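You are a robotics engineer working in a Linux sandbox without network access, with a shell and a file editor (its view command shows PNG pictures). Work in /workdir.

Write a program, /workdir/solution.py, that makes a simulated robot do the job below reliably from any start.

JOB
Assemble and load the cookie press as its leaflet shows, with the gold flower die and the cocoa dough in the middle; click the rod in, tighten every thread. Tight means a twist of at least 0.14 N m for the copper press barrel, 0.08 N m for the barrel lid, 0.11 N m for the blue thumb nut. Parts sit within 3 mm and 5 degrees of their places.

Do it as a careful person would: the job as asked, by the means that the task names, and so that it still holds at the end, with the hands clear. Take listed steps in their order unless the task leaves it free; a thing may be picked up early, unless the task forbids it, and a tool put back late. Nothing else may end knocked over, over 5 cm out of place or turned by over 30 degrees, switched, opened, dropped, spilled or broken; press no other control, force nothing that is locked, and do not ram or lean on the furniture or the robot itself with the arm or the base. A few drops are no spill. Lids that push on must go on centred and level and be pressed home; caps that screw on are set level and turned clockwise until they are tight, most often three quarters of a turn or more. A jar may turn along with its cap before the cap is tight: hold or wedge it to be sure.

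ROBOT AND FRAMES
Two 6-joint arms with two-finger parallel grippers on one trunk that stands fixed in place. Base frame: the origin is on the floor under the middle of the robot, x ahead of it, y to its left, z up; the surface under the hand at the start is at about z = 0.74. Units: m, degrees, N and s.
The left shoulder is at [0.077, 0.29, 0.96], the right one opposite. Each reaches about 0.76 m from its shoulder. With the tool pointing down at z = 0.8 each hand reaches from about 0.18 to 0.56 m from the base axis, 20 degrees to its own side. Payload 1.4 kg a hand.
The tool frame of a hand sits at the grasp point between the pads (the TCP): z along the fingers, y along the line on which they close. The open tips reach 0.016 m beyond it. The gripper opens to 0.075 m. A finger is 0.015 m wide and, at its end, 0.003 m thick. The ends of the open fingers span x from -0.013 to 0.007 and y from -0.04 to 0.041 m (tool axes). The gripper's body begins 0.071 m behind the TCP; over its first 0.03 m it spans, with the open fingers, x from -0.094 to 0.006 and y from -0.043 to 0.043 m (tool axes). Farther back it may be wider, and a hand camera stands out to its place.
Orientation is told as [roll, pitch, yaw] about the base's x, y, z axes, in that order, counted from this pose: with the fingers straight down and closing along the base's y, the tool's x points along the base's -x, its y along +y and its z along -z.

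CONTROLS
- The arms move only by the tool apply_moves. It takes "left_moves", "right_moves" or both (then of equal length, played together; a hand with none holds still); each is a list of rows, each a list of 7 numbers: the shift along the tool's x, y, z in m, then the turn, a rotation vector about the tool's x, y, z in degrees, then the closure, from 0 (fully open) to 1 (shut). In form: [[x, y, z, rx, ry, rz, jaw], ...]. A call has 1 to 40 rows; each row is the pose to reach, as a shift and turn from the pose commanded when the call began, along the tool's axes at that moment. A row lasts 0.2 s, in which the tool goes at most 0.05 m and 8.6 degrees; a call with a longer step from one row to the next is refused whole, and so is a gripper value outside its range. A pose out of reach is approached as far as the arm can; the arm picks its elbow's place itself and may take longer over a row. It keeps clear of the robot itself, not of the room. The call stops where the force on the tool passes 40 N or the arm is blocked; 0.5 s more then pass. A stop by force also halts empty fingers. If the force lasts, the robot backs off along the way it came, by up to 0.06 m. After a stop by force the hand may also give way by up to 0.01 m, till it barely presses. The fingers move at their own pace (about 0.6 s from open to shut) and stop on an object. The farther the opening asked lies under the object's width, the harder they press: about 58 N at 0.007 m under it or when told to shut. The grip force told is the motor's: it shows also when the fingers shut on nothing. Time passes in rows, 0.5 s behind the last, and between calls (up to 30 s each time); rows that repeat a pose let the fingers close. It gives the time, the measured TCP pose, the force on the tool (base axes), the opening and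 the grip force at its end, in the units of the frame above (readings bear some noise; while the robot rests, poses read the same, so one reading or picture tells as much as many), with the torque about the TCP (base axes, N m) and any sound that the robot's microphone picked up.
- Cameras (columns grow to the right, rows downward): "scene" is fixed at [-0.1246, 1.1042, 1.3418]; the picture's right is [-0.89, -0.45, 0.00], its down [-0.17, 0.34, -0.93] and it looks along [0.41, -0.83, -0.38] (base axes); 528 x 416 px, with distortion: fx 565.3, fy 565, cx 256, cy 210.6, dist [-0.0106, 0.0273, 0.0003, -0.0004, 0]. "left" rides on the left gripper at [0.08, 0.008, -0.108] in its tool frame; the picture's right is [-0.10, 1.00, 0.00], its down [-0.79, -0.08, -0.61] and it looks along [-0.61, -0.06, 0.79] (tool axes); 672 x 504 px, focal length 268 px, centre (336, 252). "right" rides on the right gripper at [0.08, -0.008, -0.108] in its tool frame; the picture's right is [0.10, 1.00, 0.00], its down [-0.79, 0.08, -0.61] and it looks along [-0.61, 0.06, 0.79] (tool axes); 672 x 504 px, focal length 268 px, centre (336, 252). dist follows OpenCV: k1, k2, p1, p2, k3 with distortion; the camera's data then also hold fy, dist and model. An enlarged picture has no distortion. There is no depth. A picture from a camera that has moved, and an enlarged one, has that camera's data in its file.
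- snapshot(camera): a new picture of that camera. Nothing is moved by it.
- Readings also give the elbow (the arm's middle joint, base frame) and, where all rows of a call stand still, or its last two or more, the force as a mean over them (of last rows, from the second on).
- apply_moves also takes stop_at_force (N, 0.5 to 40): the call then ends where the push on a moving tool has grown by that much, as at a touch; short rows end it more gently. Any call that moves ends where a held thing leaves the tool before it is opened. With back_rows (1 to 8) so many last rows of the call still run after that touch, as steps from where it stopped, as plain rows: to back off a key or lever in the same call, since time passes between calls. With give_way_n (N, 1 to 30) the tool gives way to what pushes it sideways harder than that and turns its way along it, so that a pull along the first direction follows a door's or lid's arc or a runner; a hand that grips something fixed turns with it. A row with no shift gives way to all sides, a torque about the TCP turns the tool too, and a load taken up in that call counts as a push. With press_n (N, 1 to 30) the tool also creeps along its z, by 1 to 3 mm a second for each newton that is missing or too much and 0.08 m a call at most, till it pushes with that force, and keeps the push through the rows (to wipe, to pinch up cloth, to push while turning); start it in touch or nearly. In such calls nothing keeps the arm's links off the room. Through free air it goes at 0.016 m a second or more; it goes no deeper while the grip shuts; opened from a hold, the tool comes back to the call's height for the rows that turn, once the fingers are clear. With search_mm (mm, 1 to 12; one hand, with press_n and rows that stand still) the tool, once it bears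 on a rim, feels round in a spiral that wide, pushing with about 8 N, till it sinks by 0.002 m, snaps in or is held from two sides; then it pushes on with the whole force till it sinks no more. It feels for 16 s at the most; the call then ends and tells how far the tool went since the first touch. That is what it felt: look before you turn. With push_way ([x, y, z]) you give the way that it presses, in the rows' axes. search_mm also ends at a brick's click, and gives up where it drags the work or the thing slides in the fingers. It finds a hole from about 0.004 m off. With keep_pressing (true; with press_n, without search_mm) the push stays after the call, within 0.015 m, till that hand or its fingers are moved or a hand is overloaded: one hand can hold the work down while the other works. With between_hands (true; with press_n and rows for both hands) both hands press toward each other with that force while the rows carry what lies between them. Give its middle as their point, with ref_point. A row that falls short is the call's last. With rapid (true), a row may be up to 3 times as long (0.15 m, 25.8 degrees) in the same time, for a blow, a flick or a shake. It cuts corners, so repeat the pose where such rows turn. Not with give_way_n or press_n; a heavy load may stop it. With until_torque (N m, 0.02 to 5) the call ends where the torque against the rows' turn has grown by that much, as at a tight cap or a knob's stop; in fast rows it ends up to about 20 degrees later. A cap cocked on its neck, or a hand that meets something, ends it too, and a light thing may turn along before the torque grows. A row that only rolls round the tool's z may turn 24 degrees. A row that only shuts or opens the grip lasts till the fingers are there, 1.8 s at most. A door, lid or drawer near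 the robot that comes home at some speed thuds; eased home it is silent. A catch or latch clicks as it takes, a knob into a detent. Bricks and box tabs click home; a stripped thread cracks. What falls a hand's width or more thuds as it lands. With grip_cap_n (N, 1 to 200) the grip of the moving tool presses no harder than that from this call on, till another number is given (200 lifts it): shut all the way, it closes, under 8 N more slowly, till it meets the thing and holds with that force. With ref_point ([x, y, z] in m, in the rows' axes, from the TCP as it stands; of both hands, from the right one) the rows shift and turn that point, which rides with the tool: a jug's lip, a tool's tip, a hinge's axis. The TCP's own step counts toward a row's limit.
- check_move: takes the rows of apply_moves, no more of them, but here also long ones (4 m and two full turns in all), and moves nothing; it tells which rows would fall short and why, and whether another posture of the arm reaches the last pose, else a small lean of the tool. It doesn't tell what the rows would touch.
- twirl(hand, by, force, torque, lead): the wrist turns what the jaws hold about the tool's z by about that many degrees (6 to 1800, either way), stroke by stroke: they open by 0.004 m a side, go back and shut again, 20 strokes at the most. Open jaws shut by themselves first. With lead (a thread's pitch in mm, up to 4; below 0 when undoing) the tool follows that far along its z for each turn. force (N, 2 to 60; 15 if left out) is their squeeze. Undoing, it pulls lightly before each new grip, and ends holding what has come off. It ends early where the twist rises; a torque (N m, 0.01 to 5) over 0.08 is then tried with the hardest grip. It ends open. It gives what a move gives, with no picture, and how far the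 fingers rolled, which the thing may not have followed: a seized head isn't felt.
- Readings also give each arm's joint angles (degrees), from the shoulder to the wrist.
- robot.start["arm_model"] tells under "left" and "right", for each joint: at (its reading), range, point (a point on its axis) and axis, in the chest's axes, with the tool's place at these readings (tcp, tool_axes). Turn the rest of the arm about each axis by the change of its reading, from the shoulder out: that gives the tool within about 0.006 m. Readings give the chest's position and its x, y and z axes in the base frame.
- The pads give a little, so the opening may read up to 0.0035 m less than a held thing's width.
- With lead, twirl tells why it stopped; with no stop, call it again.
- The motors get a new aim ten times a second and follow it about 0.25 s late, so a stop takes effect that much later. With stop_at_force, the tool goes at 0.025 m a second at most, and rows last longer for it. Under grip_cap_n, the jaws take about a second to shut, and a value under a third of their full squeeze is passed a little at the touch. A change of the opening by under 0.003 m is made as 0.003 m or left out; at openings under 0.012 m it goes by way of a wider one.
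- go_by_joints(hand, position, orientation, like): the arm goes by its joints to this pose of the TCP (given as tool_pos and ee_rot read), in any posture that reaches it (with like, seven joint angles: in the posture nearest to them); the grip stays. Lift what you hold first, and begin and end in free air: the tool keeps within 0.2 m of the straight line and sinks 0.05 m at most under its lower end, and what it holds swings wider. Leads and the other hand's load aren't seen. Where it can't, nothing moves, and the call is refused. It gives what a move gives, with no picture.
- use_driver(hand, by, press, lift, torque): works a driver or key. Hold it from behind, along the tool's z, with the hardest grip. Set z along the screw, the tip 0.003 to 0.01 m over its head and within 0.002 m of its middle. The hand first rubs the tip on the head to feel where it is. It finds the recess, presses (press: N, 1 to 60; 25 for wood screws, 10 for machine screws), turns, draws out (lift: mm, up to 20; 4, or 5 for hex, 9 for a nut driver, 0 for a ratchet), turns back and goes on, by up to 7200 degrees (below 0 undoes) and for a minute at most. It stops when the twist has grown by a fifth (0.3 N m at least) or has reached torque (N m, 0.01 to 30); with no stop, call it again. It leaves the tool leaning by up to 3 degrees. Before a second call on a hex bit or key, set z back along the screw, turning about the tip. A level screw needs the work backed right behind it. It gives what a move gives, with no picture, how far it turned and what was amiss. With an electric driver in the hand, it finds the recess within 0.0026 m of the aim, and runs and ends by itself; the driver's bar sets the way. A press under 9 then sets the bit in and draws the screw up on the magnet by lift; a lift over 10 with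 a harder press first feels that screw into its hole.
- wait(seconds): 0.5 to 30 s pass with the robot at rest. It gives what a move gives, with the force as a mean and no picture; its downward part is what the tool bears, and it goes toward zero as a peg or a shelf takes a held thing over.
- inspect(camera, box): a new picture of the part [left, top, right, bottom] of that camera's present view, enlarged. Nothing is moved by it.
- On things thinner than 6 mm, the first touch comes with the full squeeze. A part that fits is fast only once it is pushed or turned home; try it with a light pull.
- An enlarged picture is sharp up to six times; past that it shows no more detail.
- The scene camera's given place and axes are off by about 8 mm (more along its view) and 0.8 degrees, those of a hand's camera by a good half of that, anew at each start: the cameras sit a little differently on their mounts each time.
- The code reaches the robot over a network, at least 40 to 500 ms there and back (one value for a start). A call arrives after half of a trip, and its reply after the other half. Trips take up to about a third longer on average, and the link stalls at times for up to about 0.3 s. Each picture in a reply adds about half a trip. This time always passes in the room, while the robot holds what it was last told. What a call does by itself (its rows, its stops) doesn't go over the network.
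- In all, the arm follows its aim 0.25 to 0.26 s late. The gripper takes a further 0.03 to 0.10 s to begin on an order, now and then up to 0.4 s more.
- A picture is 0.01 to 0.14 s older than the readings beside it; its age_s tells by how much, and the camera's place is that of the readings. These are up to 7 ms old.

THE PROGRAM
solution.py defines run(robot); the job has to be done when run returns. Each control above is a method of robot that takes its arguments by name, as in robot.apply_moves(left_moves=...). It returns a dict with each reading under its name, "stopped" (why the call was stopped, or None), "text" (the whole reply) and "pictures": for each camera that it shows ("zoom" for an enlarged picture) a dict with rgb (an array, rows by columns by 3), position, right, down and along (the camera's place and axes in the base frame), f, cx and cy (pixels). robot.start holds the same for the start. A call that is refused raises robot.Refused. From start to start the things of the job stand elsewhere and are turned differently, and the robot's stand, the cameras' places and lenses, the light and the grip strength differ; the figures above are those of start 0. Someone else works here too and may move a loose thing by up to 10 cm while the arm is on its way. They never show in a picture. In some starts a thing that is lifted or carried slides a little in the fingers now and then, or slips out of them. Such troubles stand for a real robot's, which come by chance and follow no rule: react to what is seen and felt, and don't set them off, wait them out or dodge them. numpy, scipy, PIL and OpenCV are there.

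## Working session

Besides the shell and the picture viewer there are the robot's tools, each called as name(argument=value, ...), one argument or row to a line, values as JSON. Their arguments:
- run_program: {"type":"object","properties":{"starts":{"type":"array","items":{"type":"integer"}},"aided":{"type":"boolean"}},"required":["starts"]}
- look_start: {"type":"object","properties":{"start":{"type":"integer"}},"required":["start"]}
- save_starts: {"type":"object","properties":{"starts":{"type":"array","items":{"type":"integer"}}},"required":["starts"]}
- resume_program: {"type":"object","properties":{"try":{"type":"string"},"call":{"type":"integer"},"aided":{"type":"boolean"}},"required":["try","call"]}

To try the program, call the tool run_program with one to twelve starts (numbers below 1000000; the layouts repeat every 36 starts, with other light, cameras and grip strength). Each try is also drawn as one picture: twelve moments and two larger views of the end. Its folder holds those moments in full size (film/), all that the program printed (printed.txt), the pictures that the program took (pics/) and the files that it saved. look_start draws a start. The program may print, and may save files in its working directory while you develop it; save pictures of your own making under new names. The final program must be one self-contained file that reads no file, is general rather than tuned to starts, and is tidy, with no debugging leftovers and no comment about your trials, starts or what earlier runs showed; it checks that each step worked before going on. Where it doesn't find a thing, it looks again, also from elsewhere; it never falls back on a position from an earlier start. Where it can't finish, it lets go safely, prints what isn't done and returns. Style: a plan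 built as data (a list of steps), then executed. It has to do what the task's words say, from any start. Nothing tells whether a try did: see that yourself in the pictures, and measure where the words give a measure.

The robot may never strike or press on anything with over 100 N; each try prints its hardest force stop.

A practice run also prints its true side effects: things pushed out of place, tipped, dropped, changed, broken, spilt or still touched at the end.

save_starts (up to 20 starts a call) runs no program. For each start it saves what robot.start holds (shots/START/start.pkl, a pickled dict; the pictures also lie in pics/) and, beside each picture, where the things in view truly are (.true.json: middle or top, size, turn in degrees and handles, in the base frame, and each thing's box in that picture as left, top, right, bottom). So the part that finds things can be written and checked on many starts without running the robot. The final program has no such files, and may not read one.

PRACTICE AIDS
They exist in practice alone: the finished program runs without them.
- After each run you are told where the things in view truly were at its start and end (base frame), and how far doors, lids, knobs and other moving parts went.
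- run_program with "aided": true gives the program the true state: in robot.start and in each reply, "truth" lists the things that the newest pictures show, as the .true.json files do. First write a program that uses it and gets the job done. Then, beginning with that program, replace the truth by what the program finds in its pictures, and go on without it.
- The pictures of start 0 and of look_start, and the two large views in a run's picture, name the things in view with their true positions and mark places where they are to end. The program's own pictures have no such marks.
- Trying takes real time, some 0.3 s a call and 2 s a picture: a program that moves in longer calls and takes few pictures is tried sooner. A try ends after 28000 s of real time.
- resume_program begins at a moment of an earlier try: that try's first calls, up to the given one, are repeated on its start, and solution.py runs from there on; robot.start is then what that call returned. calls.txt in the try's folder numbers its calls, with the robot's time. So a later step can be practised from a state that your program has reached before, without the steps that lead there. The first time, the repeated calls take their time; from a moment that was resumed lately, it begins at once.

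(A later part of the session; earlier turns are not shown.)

View /workdir/v/a.png

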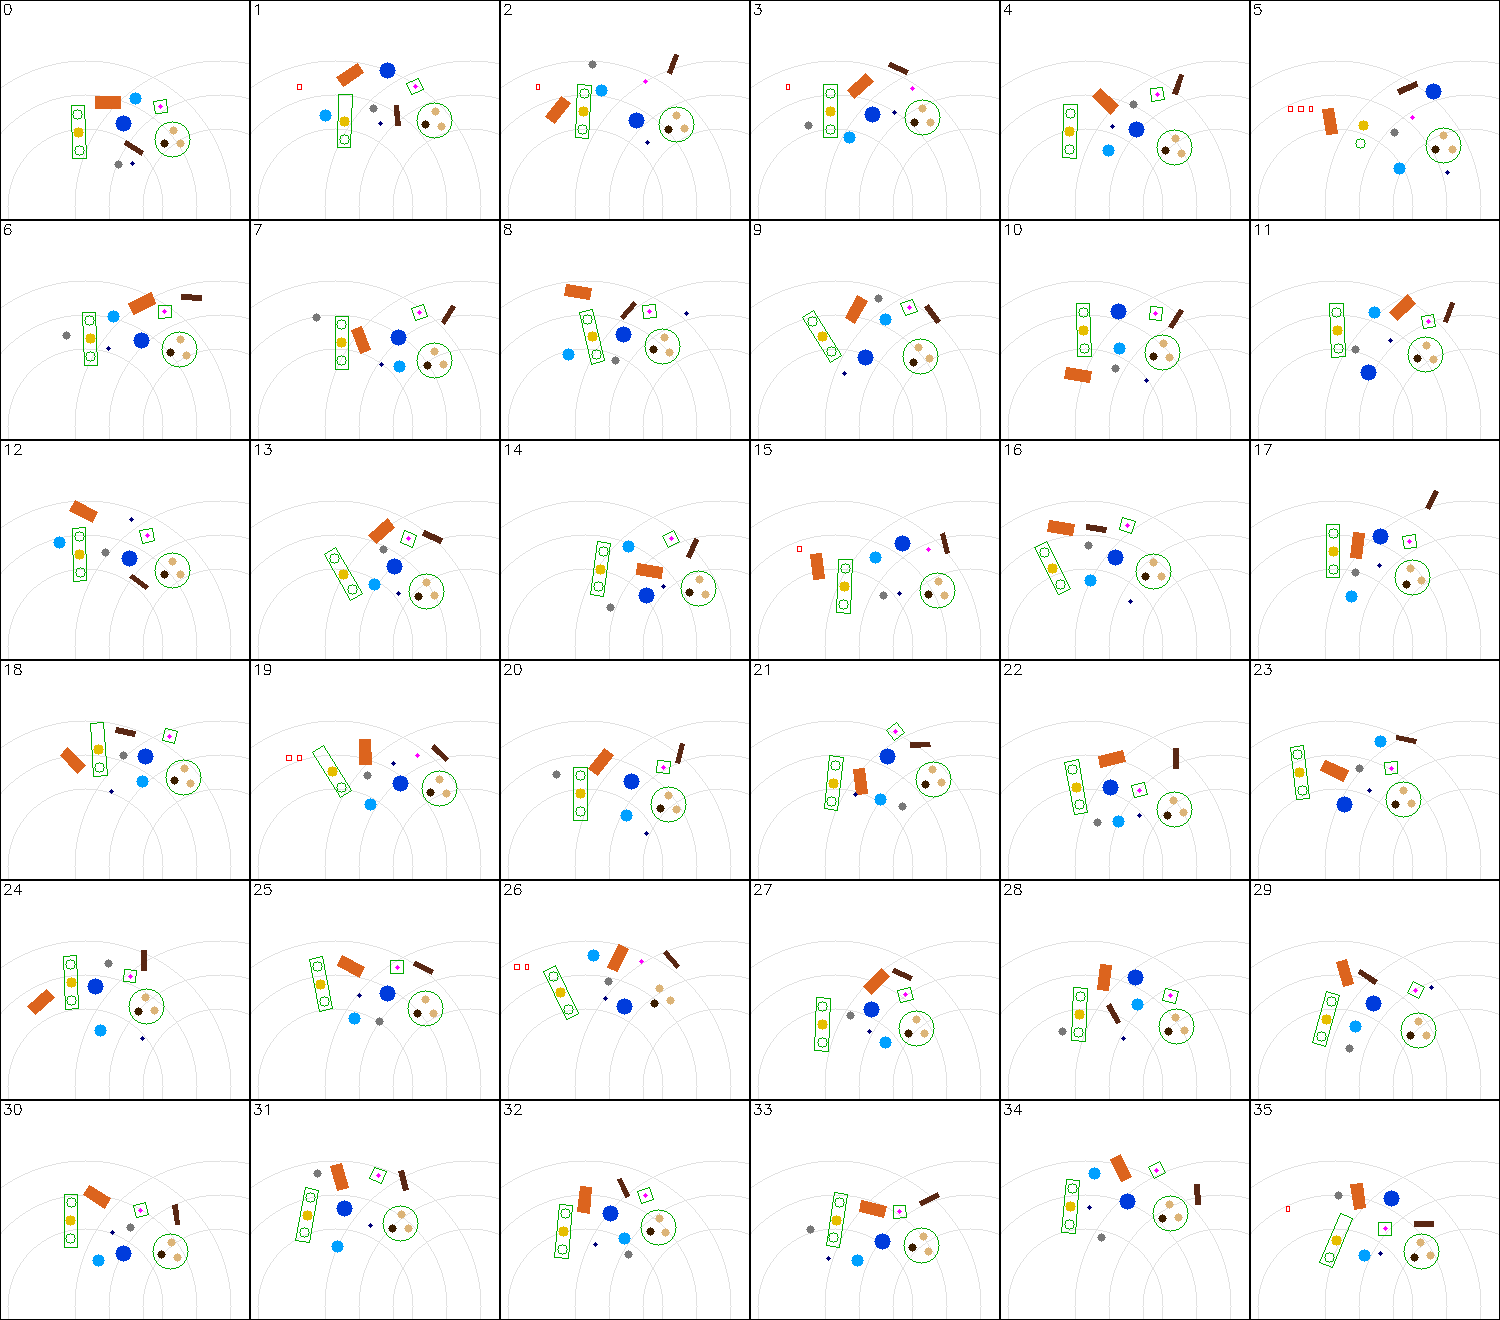

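```bash
cd /workdir && ls && cat src/ORDER && wc -l src/*.py exp/dev.py exp/common.py && cat src/geom.py
```

```text
camfit.py
dims.py
dims2.py
dims3.py
dv.py
errm.py
exp
fing.py
fing2.py
lay.py
mk.py
mont.py
pics
runs
shots
solution.py
src
start0
t1.py
t10.py
t11.py
t12.py
t13.py
t14.py
t15.py
t16.py
t17.py
t18.py
t19.py
t2.py
t20.py
t21.py
t22.py
t23.py
t24.py
t3.py
t4.py
t5.py
t6.py
t7.py
t8.py
t9.py
v
geom edges shapes arm parts world hands
  256 src/arm.py
  258 src/edges.py
  152 src/geom.py
  141 src/hands.py
   24 src/parts.py
   32 src/shapes.py
  166 src/world.py
   93 exp/dev.py
   35 exp/common.py
 1157 total
import math

import cv2
import numpy as np
from scipy import ndimage, optimize, spatial
from scipy.spatial.transform import Rotation

UP = np.array([0.0, 0.0, 1.0])
FINGERS_DOWN = np.diag([-1.0, 1.0, -1.0])


def unit(v):
    v = np.asarray(v, float)
    return v / np.linalg.norm(v, axis=-1, keepdims=True)


def rot(vector):
    return cv2.Rodrigues(np.asarray(vector, float))[0]


def rotvec(matrix):
    return Rotation.from_matrix(matrix).as_rotvec()


def pose(position=(0, 0, 0), axes=np.eye(3)):
    T = np.eye(4)
    T[:3, :3], T[:3, 3] = axes, position
    return T


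def inv(T):
    return pose(-T[:3, :3].T @ T[:3, 3], T[:3, :3].T)


def apply(T, points):
    return np.asarray(points, float) @ T[:3, :3].T + T[:3, 3]


def shifted(T, shift):
    return pose(T[:3, 3] + shift, T[:3, :3])


def turned(T, vector, about):
    R = rot(vector)
    return pose(about + R @ (T[:3, 3] - about), R @ T[:3, :3])


def swing(a, b):
    """Rotation vector that takes direction a to direction b."""
    c = np.cross(a, b)
    s = np.linalg.norm(c)
    return c / s * math.atan2(s, np.dot(a, b)) if s > 1e-9 else np.zeros(3)


def between(A, B, share):
    turn = rotvec(A[:3, :3].T @ B[:3, :3])
    return pose(A[:3, 3] + share * (B[:3, 3] - A[:3, 3]), A[:3, :3] @ rot(share * turn))


def gap(A, B):
    """Distance in m and angle in degrees between two poses."""
    return np.linalg.norm(A[:3, 3] - B[:3, 3]), math.degrees(np.linalg.norm(rotvec(A[:3, :3].T @ B[:3, :3])))


def wrap(angle, period=2 * math.pi):
    return (angle + period / 2) % period - period / 2


def heading(degrees):
    return np.array([math.cos(math.radians(degrees)), math.sin(math.radians(degrees)), 0.0])


def hand_axes(yaw, pitch=0.0, roll=0.0):
    """Tool axes, fingers down, then rolled, pitched and yawed (degrees)."""
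    return Rotation.from_euler("xyz", [roll, pitch, yaw], degrees=True).as_matrix() @ FINGERS_DOWN


def rpy(axes):
    return Rotation.from_matrix(axes @ FINGERS_DOWN).as_euler("xyz", degrees=True)


def turns_about(axis, angles):
    """Rotation matrices about one axis for an array of angles."""
    K = np.array([[0, -axis[2], axis[1]], [axis[2], 0, -axis[0]], [-axis[1], axis[0], 0]])
    a = np.asarray(angles, float)[..., None, None]
    return np.eye(3) + np.sin(a) * K + (1 - np.cos(a)) * (K @ K)


def angle_about(axis, a, b):
    """Signed angle from a to b, seen along the axis."""
    along = (a @ axis) * (b @ axis)
    return np.arctan2(np.cross(a, b) @ axis, np.sum(a * b, -1) - along)


class Chain:
    """Kinematics of one arm, in the base frame and in radians."""

    def __init__(self, model, chest):
        used = [0, 1, 3, 4, 5, 6]
        self.q0 = np.radians(model["at"])[used]
        self.low, self.high = np.radians(model["range"])[used].T
        self.points = apply(chest, model["point"])[used]
        self.axes = unit(np.array(model["axis"])[used] @ chest[:3, :3].T)
        u, _, v = np.linalg.svd(np.array(model["tool_axes"]).T)
        self.tool = chest @ pose(model["tcp"], u @ v)
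        self.wrist = self.points[4] + self.axes[4] * (self.axes[4] @ (self.points[5] - self.points[4]))

    def links(self, q):
        """The displacement of each link from where the model gives it: [..., 6, 4, 4]."""
        q = np.asarray(q, float)
        out, T = [], np.eye(4)
        for j in range(6):
            step = np.zeros(q.shape[:-1] + (4, 4))
            step[..., :3, :3] = turns_about(self.axes[j], q[..., j] - self.q0[j])
            step[..., :3, 3] = self.points[j] - step[..., :3, :3] @ self.points[j]
            step[..., 3, 3] = 1
            T = T @ step
            out.append(T)
        return np.stack(out, -3)

    def forward(self, q):
        return self.links(q)[..., 5, :, :] @ self.tool

    def solve(self, T):
        """Elbow-up joint angles for tool poses, and the room (rad) left to the nearest limit."""
        D = np.asarray(T) @ inv(self.tool)
        a, p = self.axes, self.points
        wrist = D[..., :3, :3] @ self.wrist + D[..., :3, 3]
        d1 = angle_about(a[0], self.wrist - p[0], wrist - p[0])
        back = turns_about(a[0], -d1)
        R = back @ D[..., :3, :3]
        wrist = (back @ (wrist - p[0])[..., None])[..., 0] + p[0]
        roll_axis = R @ a[5]
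        side = np.cross(a[4], a[5]) @ a[1]
        d5 = (np.arcsin(np.clip(roll_axis @ a[1], -1, 1)) - math.asin(a[5] @ a[1])) * np.sign(side)
        R5 = turns_about(a[4], d5)
        pitch = angle_about(a[1], R5 @ a[5], roll_axis)
        Rp = turns_about(a[1], pitch)
        d6 = angle_about(a[5], a[4], np.swapaxes(Rp @ R5, -1, -2) @ R @ a[4])
        reach = wrist - Rp @ (self.wrist - p[3]) - p[1]
        flat = np.eye(3) - np.outer(a[1], a[1])
        upper, fore = flat @ (p[2] - p[1]), flat @ (p[3] - p[2])
        lu, lf = np.linalg.norm(upper), np.linalg.norm(fore)
        cosine = (np.sum((reach @ flat) ** 2, -1) - lu ** 2 - lf ** 2) / (2 * lu * lf)
        bend = angle_about(a[1], upper, fore)
        d3 = np.sign(bend) * np.arccos(np.clip(cosine, -1, 1)) - bend
        d2 = angle_about(a[1], upper + turns_about(a[1], d3) @ fore, reach)
        q = self.q0 + np.stack([d1, d2, d3, pitch - d2 - d3, d5, d6], -1)
        middle = (self.low + self.high) / 2
        q = middle + wrap(q - middle)
        room = np.minimum(q - self.low, self.high - q).min(-1)
        return q, np.where(np.abs(cosine) > 1, 1 - np.abs(cosine), room)
```

```bash
cd /workdir && cat src/edges.py src/shapes.py src/parts.py
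```

```text
class Picture:
    """One picture with its pinhole data. Points are given in the camera's frame."""

    def __init__(self, data):
        self.rgb = np.asarray(data["rgb"])[..., :3]
        self.f, self.centre = data["f"], np.array([data["cx"], data["cy"]]) - 0.5
        self.size = np.array(self.rgb.shape[1::-1])
        self.zoom = self.f / 267.6
        self.smooth = cv2.GaussianBlur(self.rgb.astype(np.float32), (0, 0), 0.8)
        self.blocked = np.zeros(self.rgb.shape[:2], bool)
        gx, gy = (cv2.Sobel(self.smooth, cv2.CV_32F, dx, 1 - dx) / 8 for dx in (1, 0))
        xx, yy, xy = (np.einsum("ijk,ijk->ij", a, b) for a, b in ((gx, gx), (gy, gy), (gx, gy)))
        self.grain = max(math.sqrt(np.median(xx + yy)), 0.9)
        self.edge_ways = np.dstack([xx - yy, 2 * xy]) / (xx + yy + (3 * self.grain + 1.5) ** 2)[..., None]

    def project(self, points):
        return self.f * points[..., :2] / np.maximum(points[..., 2:], 1e-3) + self.centre

    def rays(self, pixels):
        flat = (np.asarray(pixels, float) - self.centre) / self.f
        return np.concatenate([flat, np.ones(flat.shape[:-1] + (1,))], -1)

    def shows(self, pixels, margin=3):
        inside = np.all((pixels >= margin) & (pixels < self.size - margin - 1), -1)
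        at = np.clip(np.rint(pixels), 0, self.size - 1).astype(int)
        return inside & ~self.blocked[at[..., 1], at[..., 0]]

    def sample(self, image, pixels):
        pixels = pixels.astype(np.float32)
        return cv2.remap(image, pixels[..., 0], pixels[..., 1], cv2.INTER_LINEAR, borderMode=cv2.BORDER_REPLICATE)

    def contrast(self, pixels, normals, reach):
        """Strength of the colour change along each normal, in half-pixel steps out to +-reach."""
        steps = np.arange(-2 * reach - 2, 2 * reach + 3) / 2
        colour = self.sample(self.smooth, pixels[:, None] + steps[None, :, None] * normals[:, None])
        return steps[2:-2], np.linalg.norm(colour[:, 4:] - colour[:, :-4], axis=-1) / 2


class Turned:
    """A solid of revolution about z. The section runs anticlockwise in (r, z), in mm.

    rings and walls name the corners and the sides of the section that show as edges; soft rings show in outline only."""

    def __init__(self, section, rings, walls, soft=()):
        self.section = np.array(section, float) / 1000
        self.rings, self.walls, self.soft = list(rings) + list(soft), walls, soft
        self.radius, self.height = self.section.max(0)
        hull = spatial.ConvexHull(np.vstack([self.section, self.section * [-1, 1]]))
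        self.faces = hull.equations[hull.equations[:, 0] > -1e-9]
        self.corners = np.array([(r * math.cos(a), r * math.sin(a), z) for r, z in hull.points[hull.vertices] if r > 0
                                 for a in np.arange(10) * math.pi / 5])

    def distance(self, points):
        flat = np.stack([np.hypot(points[..., 0], points[..., 1]), points[..., 2]], -1)
        return (flat @ self.faces[:, :2].T + self.faces[:, 2]).max(-1)

    def outline(self, eye, spacing):
        points, tangents, groups = [], [], []
        for i in self.rings:
            r, z = self.section[i]
            count = max(16, int(2 * math.pi * r / spacing))
            a = np.arange(count) * 2 * math.pi / count
            if i in self.soft:
                out = eye[0] * np.cos(a) + eye[1] * np.sin(a) - r
                facing = [dz * out - dr * (eye[2] - z) for dr, dz in np.diff(self.section[i - 1:i + 2], axis=0)]
                a = a[facing[0] * facing[1] < 0]
            points.append(np.stack([r * np.cos(a), r * np.sin(a), np.full(len(a), z)], 1))
            tangents.append(np.stack([-np.sin(a), np.cos(a), np.zeros(len(a))], 1))
            groups.append(np.full(len(a), i))
        for i in self.walls:
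            (r0, z0), (r1, z1) = self.section[i], self.section[i + 1]
            cosine = (r0 + (r1 - r0) / (z1 - z0) * (eye[2] - z0)) / max(np.hypot(eye[0], eye[1]), 1e-6)
            if abs(cosine) < 1:
                count = max(2, int(math.hypot(r1 - r0, z1 - z0) / spacing))
                for a in math.atan2(eye[1], eye[0]) + np.array([1, -1]) * math.acos(cosine):
                    p0, p1 = (np.array([r * math.cos(a), r * math.sin(a), z]) for r, z in ((r0, z0), (r1, z1)))
                    points.append(p0 + (np.arange(count)[:, None] + 0.5) / count * (p1 - p0))
                    tangents.append(np.tile(unit(p1 - p0), (count, 1)))
                    groups.append(np.full(count, 100 + i))
        return np.concatenate(points), np.concatenate(tangents), np.concatenate(groups)

    def hides(self, points, eye):
        """Which points the solid hides from the eye."""
        way = unit(eye - points)
        far = np.linalg.norm(eye - points, axis=1)
        a0 = np.sum(way[:, :2] ** 2, 1)
        b0 = np.sum(way[:, :2] * points[:, :2], 1)
        c0 = np.sum(points[:, :2] ** 2, 1)
        hidden = np.zeros(len(points), bool)
        with np.errstate(all="ignore"):
            for (r0, z0), (r1, z1) in zip(self.section, np.roll(self.section, -1, 0)):
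                if abs(z1 - z0) < 1e-6:
                    t = (z0 - points[:, 2]) / way[:, 2]
                    r = np.sqrt(a0 * t * t + 2 * b0 * t + c0)
                    hidden |= (t > 6e-4) & (t < far) & (r > min(r0, r1)) & (r < max(r0, r1))
                    continue
                slope = (r1 - r0) / (z1 - z0)
                r, dr = r0 + slope * (points[:, 2] - z0), slope * way[:, 2]
                a, b, c = a0 - dr * dr, b0 - r * dr, c0 - r * r
                root = np.sqrt(b * b - a * c)
                for t in ((-b - root) / a, (-b + root) / a):
                    z = points[:, 2] + t * way[:, 2]
                    hidden |= (t > 6e-4) & (t < far) & (z > min(z0, z1)) & (z < max(z0, z1))
        return hidden


class Block:
    """The convex hull of some corners, with the straight lines on it that show as edges, in mm."""

    def __init__(self, corners, lines=()):
        self.corners = np.array(corners, float) / 1000
        self.faces = np.unique(spatial.ConvexHull(self.corners).equations.round(9), axis=0)
        self.lines = np.array(lines, float).reshape(-1, 2, 3) / 1000
        self.radius = np.linalg.norm(self.corners[:, :2], axis=1).max()
        self.height = self.corners[:, 2].max()

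    def distance(self, points):
        return (points @ self.faces[:, :3].T + self.faces[:, 3]).max(-1)

    def outline(self, eye, spacing):
        points, tangents = [np.zeros((0, 3))], [np.zeros((0, 3))]
        for a, b in self.lines:
            count = max(1, int(np.linalg.norm(b - a) / spacing))
            points.append(a + (np.arange(count)[:, None] + 0.5) / count * (b - a))
            tangents.append(np.tile(unit(b - a), (count, 1)))
        points = np.concatenate(points)
        return points, np.concatenate(tangents), np.zeros(len(points), int)

    def hides(self, points, eye):
        with np.errstate(all="ignore"):
            rate = unit(eye - points) @ self.faces[:, :3].T
            t = -(points @ self.faces[:, :3].T + self.faces[:, 3]) / rate
        enter = np.where(rate < 0, t, 0).max(1)
        leave = np.where(rate > 0, t, np.inf).min(1)
        return (leave > np.maximum(enter, 0) + 6e-4) & (enter < np.linalg.norm(eye - points, axis=1))


def prism(plan, bottom, top, marks=(), uprights=False, floor=True):
    """An upright block over a convex plan; marks are further outlines on its top."""
    loops = [np.c_[loop, np.full(len(loop), z)] for loop, z in [(plan, bottom), (plan, top)] + [(m, top) for m in marks]]
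    lines = [pair for loop in loops[0 if floor else 1:] for pair in zip(loop, np.roll(loop, -1, 0))]
    return Block(np.vstack(loops[:2]), lines + (list(zip(loops[0], loops[1])) if uprights else []))


def visible_edges(picture, solids, covers=(), spacing=5.0):
    """Edge points of (shape, pose) pairs that the picture shows: (owner, point, tangent, group)."""
    found = []
    for k, (shape, T) in enumerate(solids):
        points, tangents, groups = shape.outline(inv(T)[:3, 3], spacing * max(T[2, 3], 0.03) / picture.f)
        seen = apply(T, points)
        keep = np.flatnonzero(picture.shows(picture.project(seen)) & (seen[:, 2] > 0.02))
        for other, place in list(solids) + list(covers):
            back = inv(place)
            keep = keep[~other.hides(apply(back, seen[keep]), back[:3, 3])]
        found.append((np.full(len(keep), k), points[keep], tangents[keep], groups[keep]))
    return [np.concatenate(column) for column in zip(*found)]


def edge_pixels(picture, poses, owner, points, tangents):
    """Where edge points fall in the picture, and their normals there."""
    T = np.asarray(poses)[owner]
    seen = np.einsum("nij,nj->ni", T[:, :3, :3], points) + T[:, :3, 3]
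    pixels = picture.project(seen)
    along = picture.project(seen + 1e-4 * np.einsum("nij,nj->ni", T[:, :3, :3], tangents)) - pixels
    return pixels, unit(np.stack([along[:, 1], -along[:, 0] + 1e-12], 1))


def nearest_edges(picture, pixels, normals, reach):
    """Offset of the likeliest edge along each normal, and how sure it is (0 to 1)."""
    steps, strength = picture.contrast(pixels, normals, reach + 1)
    left, middle, right = strength[:, :-2], strength[:, 1:-1], strength[:, 2:]
    peak = (middle >= left) & (middle > right)
    merit = np.where(peak, middle / (middle + 12) * np.exp(-0.5 * (steps[1:-1] / (0.7 * reach)) ** 2), 0)
    best = merit.argmax(1)
    rows = np.arange(len(best))
    l, m, r = left[rows, best], middle[rows, best], right[rows, best]
    offset = steps[1:-1][best] + 0.25 * (l - r) / np.minimum(l - 2 * m + r, -1e-6)
    sure = np.clip((m - 1.6 * picture.grain) / (2 * picture.grain + 3), 0, 1) * (merit[rows, best] > 0)
    offset = np.where(sure > 0, offset, 0)
    return offset, sure * picture.shows(pixels + offset[:, None] * normals)


class Fit:
    """A pose found in a picture. support is the share of the expected edges that are there."""

    def __init__(self, T, support, seen, doubt):
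        self.T, self.support, self.seen, self.doubt = T, support, seen, doubt
        self.merit = support - 0.006 * doubt


def likely_shifts(picture, solids, covers, frame, spread, count):
    """Shifts (in the frame's axes) at which the outline of the solids matches the picture best."""
    poses = [T for _, T in solids]
    owner, points, tangents, _ = visible_edges(picture, solids, covers, 3.0)
    if len(owner) < 12:
        return []
    few = np.linspace(0, len(owner) - 1, min(len(owner), 140)).astype(int)
    owner, points, tangents = owner[few], points[few], tangents[few]
    pixels, normals = edge_pixels(picture, poses, owner, points, tangents)
    ways = np.stack([normals[:, 0] ** 2 - normals[:, 1] ** 2, 2 * normals[:, 0] * normals[:, 1]], 1)
    seen = np.einsum("nij,nj->ni", np.array(poses)[owner, :3, :3], points) + np.array(poses)[owner, :3, 3]
    motion = np.stack([picture.project(seen + 1e-4 * axis * s) - pixels for axis, s in zip(frame[:3, :3].T, spread)], -1) / 1e-4
    rates, axes = np.linalg.eigh(np.einsum("nik,nil->kl", motion, motion) / len(motion))
    rates = np.sqrt(np.maximum(rates, 1e-9))
    step = max(1.5, 3 * rates.max() / 16)
    grid = [np.linspace(-3, 3, 2 * n + 1) if n else np.zeros(1) for n in np.rint(3 * rates / step).astype(int)]
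    tries = np.stack(np.meshgrid(*grid, indexing="ij"), -1).reshape(-1, 3)
    tries = tries[np.sum(tries ** 2, 1) <= 9.5]
    shifts = tries @ axes.T * spread
    field = cv2.GaussianBlur(picture.edge_ways, (0, 0), 0.55 * step) * max(1.0, step / 3)
    at = picture.project(seen + (shifts @ frame[:3, :3].T)[:, None])
    score = np.einsum("tnk,nk->t", picture.sample(field, at), ways) / len(ways) - 0.005 * np.sum(tries ** 2, 1)
    best = []
    while len(best) < count and score.max() > -1:
        k = score.argmax()
        best.append((shifts[k], step))
        score[np.linalg.norm((tries - tries[k]) * rates, axis=1) < 2.5 * step] = -2
    return best


def locate(picture, body, guess, frame, spread, covers=(), count=3):
    """Fit a rigid body, a list of (shape, pose), to the picture's edges.

    guess is its likely pose; spread gives how far it may be off along and about the axes of frame."""
    spread = np.asarray(spread, float)

    def placed(x):
        T = frame @ pose(x[:3], rot(x[3:])) @ inv(frame) @ guess
        return T, [(shape, T @ at) for shape, at in body]

    fits = []
    for shift, step in likely_shifts(picture, placed(np.zeros(6))[1], covers, frame, spread[:3], count):
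        x = np.r_[shift, np.zeros(3)]
        reaches = [int(r) for r in np.rint(np.geomspace(max(2 * step, 2 + picture.zoom), 2, 7))] + [2, 2]
        for k, reach in enumerate(reaches):
            T, solids = placed(x)
            poses = [at for _, at in solids]
            if k in (0, 4):
                owner, points, tangents, _ = visible_edges(picture, solids, covers, 3.0)
            if len(owner) < 12:
                break
            pixels, normals = edge_pixels(picture, poses, owner, points, tangents)
            offset, sure = nearest_edges(picture, pixels, normals, reach)
            weight = sure / (1 + (offset / (0.3 * reach)) ** 2)
            seen = np.einsum("nij,nj->ni", np.array(poses)[owner, :3, :3], points) + np.array(poses)[owner, :3, 3]
            pull = np.c_[normals, -np.sum(normals * seen[:, :2], 1) / seen[:, 2]] * picture.f / seen[:, 2:]
            J = np.hstack([pull @ frame[:3, :3], np.cross(seen - apply(frame, x[:3]), pull) @ frame[:3, :3]])
            noise = (0.2 * reach) ** 2 + (6e-5 * picture.f / seen[:, 2].mean()) ** 2
            weight = weight / noise * min(0.5, 60 / len(weight))
            H = J.T @ (weight[:, None] * J) + np.diag(spread ** -2)
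            x = x + np.linalg.solve(H, J.T @ (weight * offset) - x / spread ** 2)
        else:
            near = 0.7 + 0.15 * picture.zoom
            support = np.mean(sure * np.exp(-0.5 * (offset / near) ** 2))
            fits.append(Fit(placed(x)[0], support, 3.0 * len(owner) * seen[:, 2].mean() / picture.f, np.sum((x / spread) ** 2)))
    return max(fits, key=lambda fit: fit.merit, default=None)


def rounded(length, width, radius):
    a = np.radians([0, 30, 60, 90])
    corner = np.array([length, width]) / 2 - radius + radius * np.stack([np.cos(a), np.sin(a)], 1)
    half = np.vstack([corner, corner[::-1] * [-1, 1]])
    return np.vstack([half, -half])


def rectangle(length, width):
    return np.array([(1, 1), (-1, 1), (-1, -1), (1, -1)]) * [length / 2, width / 2]


FOOT = Turned([(39, 0), (40, 0), (40, 3), (28.5, 15.6), (28.5, 32), (27.5, 33), (25.7, 33), (24.5, 31.5), (24.5, 17),
               (20, 17), (20, 13), (25, 13)], [1, 2, 5, 6, 9, 10], [2, 3])
DIE = Turned([(0, 0), (22.5, 0), (23.5, 1), (23.5, 6.8), (20.3, 6.8), (20.3, 1.9), (0, 1.9)], [2, 3, 4, 5], [2])
BARREL = Turned([(22, 0), (23.2, 0), (23.7, 0.9), (23.7, 9), (24, 9.2), (24, 97.5), (26.5, 100), (24, 101), (24, 111.3),
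                 (23.3, 112), (22, 112)], [0, 2, 6, 7, 9, 10], [4, 7])
DOUGH = Turned([(0, 0), (18, 0), (19.5, 1.6), (19.5, 25.2), (18.3, 28.6), (10, 29.7), (0, 30)], [], [2], soft=[1, 2, 3, 4])
PISTON = Turned([(0, 0), (19.5, 0), (20.5, 1.4), (20.5, 10), (19.5, 11), (9, 11), (9, 26), (6.35, 26), (5.3, 25), (5.3, 11),
                 (0, 11)], [2, 3, 4, 6, 7, 8], [2, 5])
SHAFT = Turned([(0, 0), (5, 0), (5, 71.9), (0, 71.9)], [1, 2], [1])
SQUARE = prism(rectangle(7.07, 7.07), 72, 82, uprights=True, floor=False)
STUD = Turned([(0, 82.1), (2.85, 82.1), (2.85, 84.5), (2.85, 92.5), (2, 94), (0, 94)], [4], [2, 3])
LID = Turned([(25, 0), (28.2, 0), (28.2, 14), (26.9, 15.4), (10, 15.4), (10, 22.4), (6.5, 22.4), (5.6, 21.4), (5.6, 12),
              (25, 12)], [1, 3, 4, 5, 6, 7], [1, 4])
HANDLE = prism(rounded(88, 20, 8), 0, 12, [rectangle(9, 9)])
NUT = Turned([(0, 0), (12.7, 0), (12.7, 12.6), (11, 15.4), (6, 16.7), (0, 17)], [1, 2, 3], [1])
PLATE = Turned([(0, 0), (62, 0), (83, 8), (83, 11), (76, 11), (60, 3.7), (0, 3.7)], [3, 4], [])
ROD_HOLDER = prism(rectangle(56, 56), 0, 32, uprights=True)
DIE_HOLDER = prism(rectangle(60, 236), 0, 12, uprights=True)
SHELF = prism(rectangle(300, 920), 820, 895)


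class Part:
    """How a part is taken: its width there, the height of the fingertips on it, the grip force, and its seat in the press."""

    def __init__(self, shapes, width, tip, force, seat, mouth, lean=40):
        self.shapes, self.force, self.lean = shapes, force, lean
        self.width, self.tip, self.seat, self.mouth = (value / 1000 for value in (width, tip, seat, mouth))
        self.opening = min(self.width + 0.016, 0.075)


PARTS = {
    "foot": Part([FOOT], 57, 19, 25, 0, 0),
    "die": Part([DIE], 47, 2.5, 20, 17, 33, lean=20),
    "barrel": Part([BARREL], 48, 103.5, FULL_GRIP, 23.8, 33),
    "honey": Part([DOUGH], 39, 16, None, 19, 136),
    "cocoa": Part([DOUGH], 39, 16, None, 49, 136),
    "piston": Part([PISTON], 18, 15, 25, 109, 136, lean=20),
    "rod": Part([SHAFT, SQUARE, STUD], 10, 45, FULL_GRIP, 120, 135),
    "lid": Part([LID], 56.4, 6, 30, 124, 214),
    "handle": Part([HANDLE], 20, 2.5, 30, 192, 214),
    "nut": Part([NUT], 25.4, 5, 25, 204, 214),
}
STANDS = {"plate": [PLATE], "rod holder": [ROD_HOLDER], "die holder": [DIE_HOLDER], "other die": [DIE]}
```

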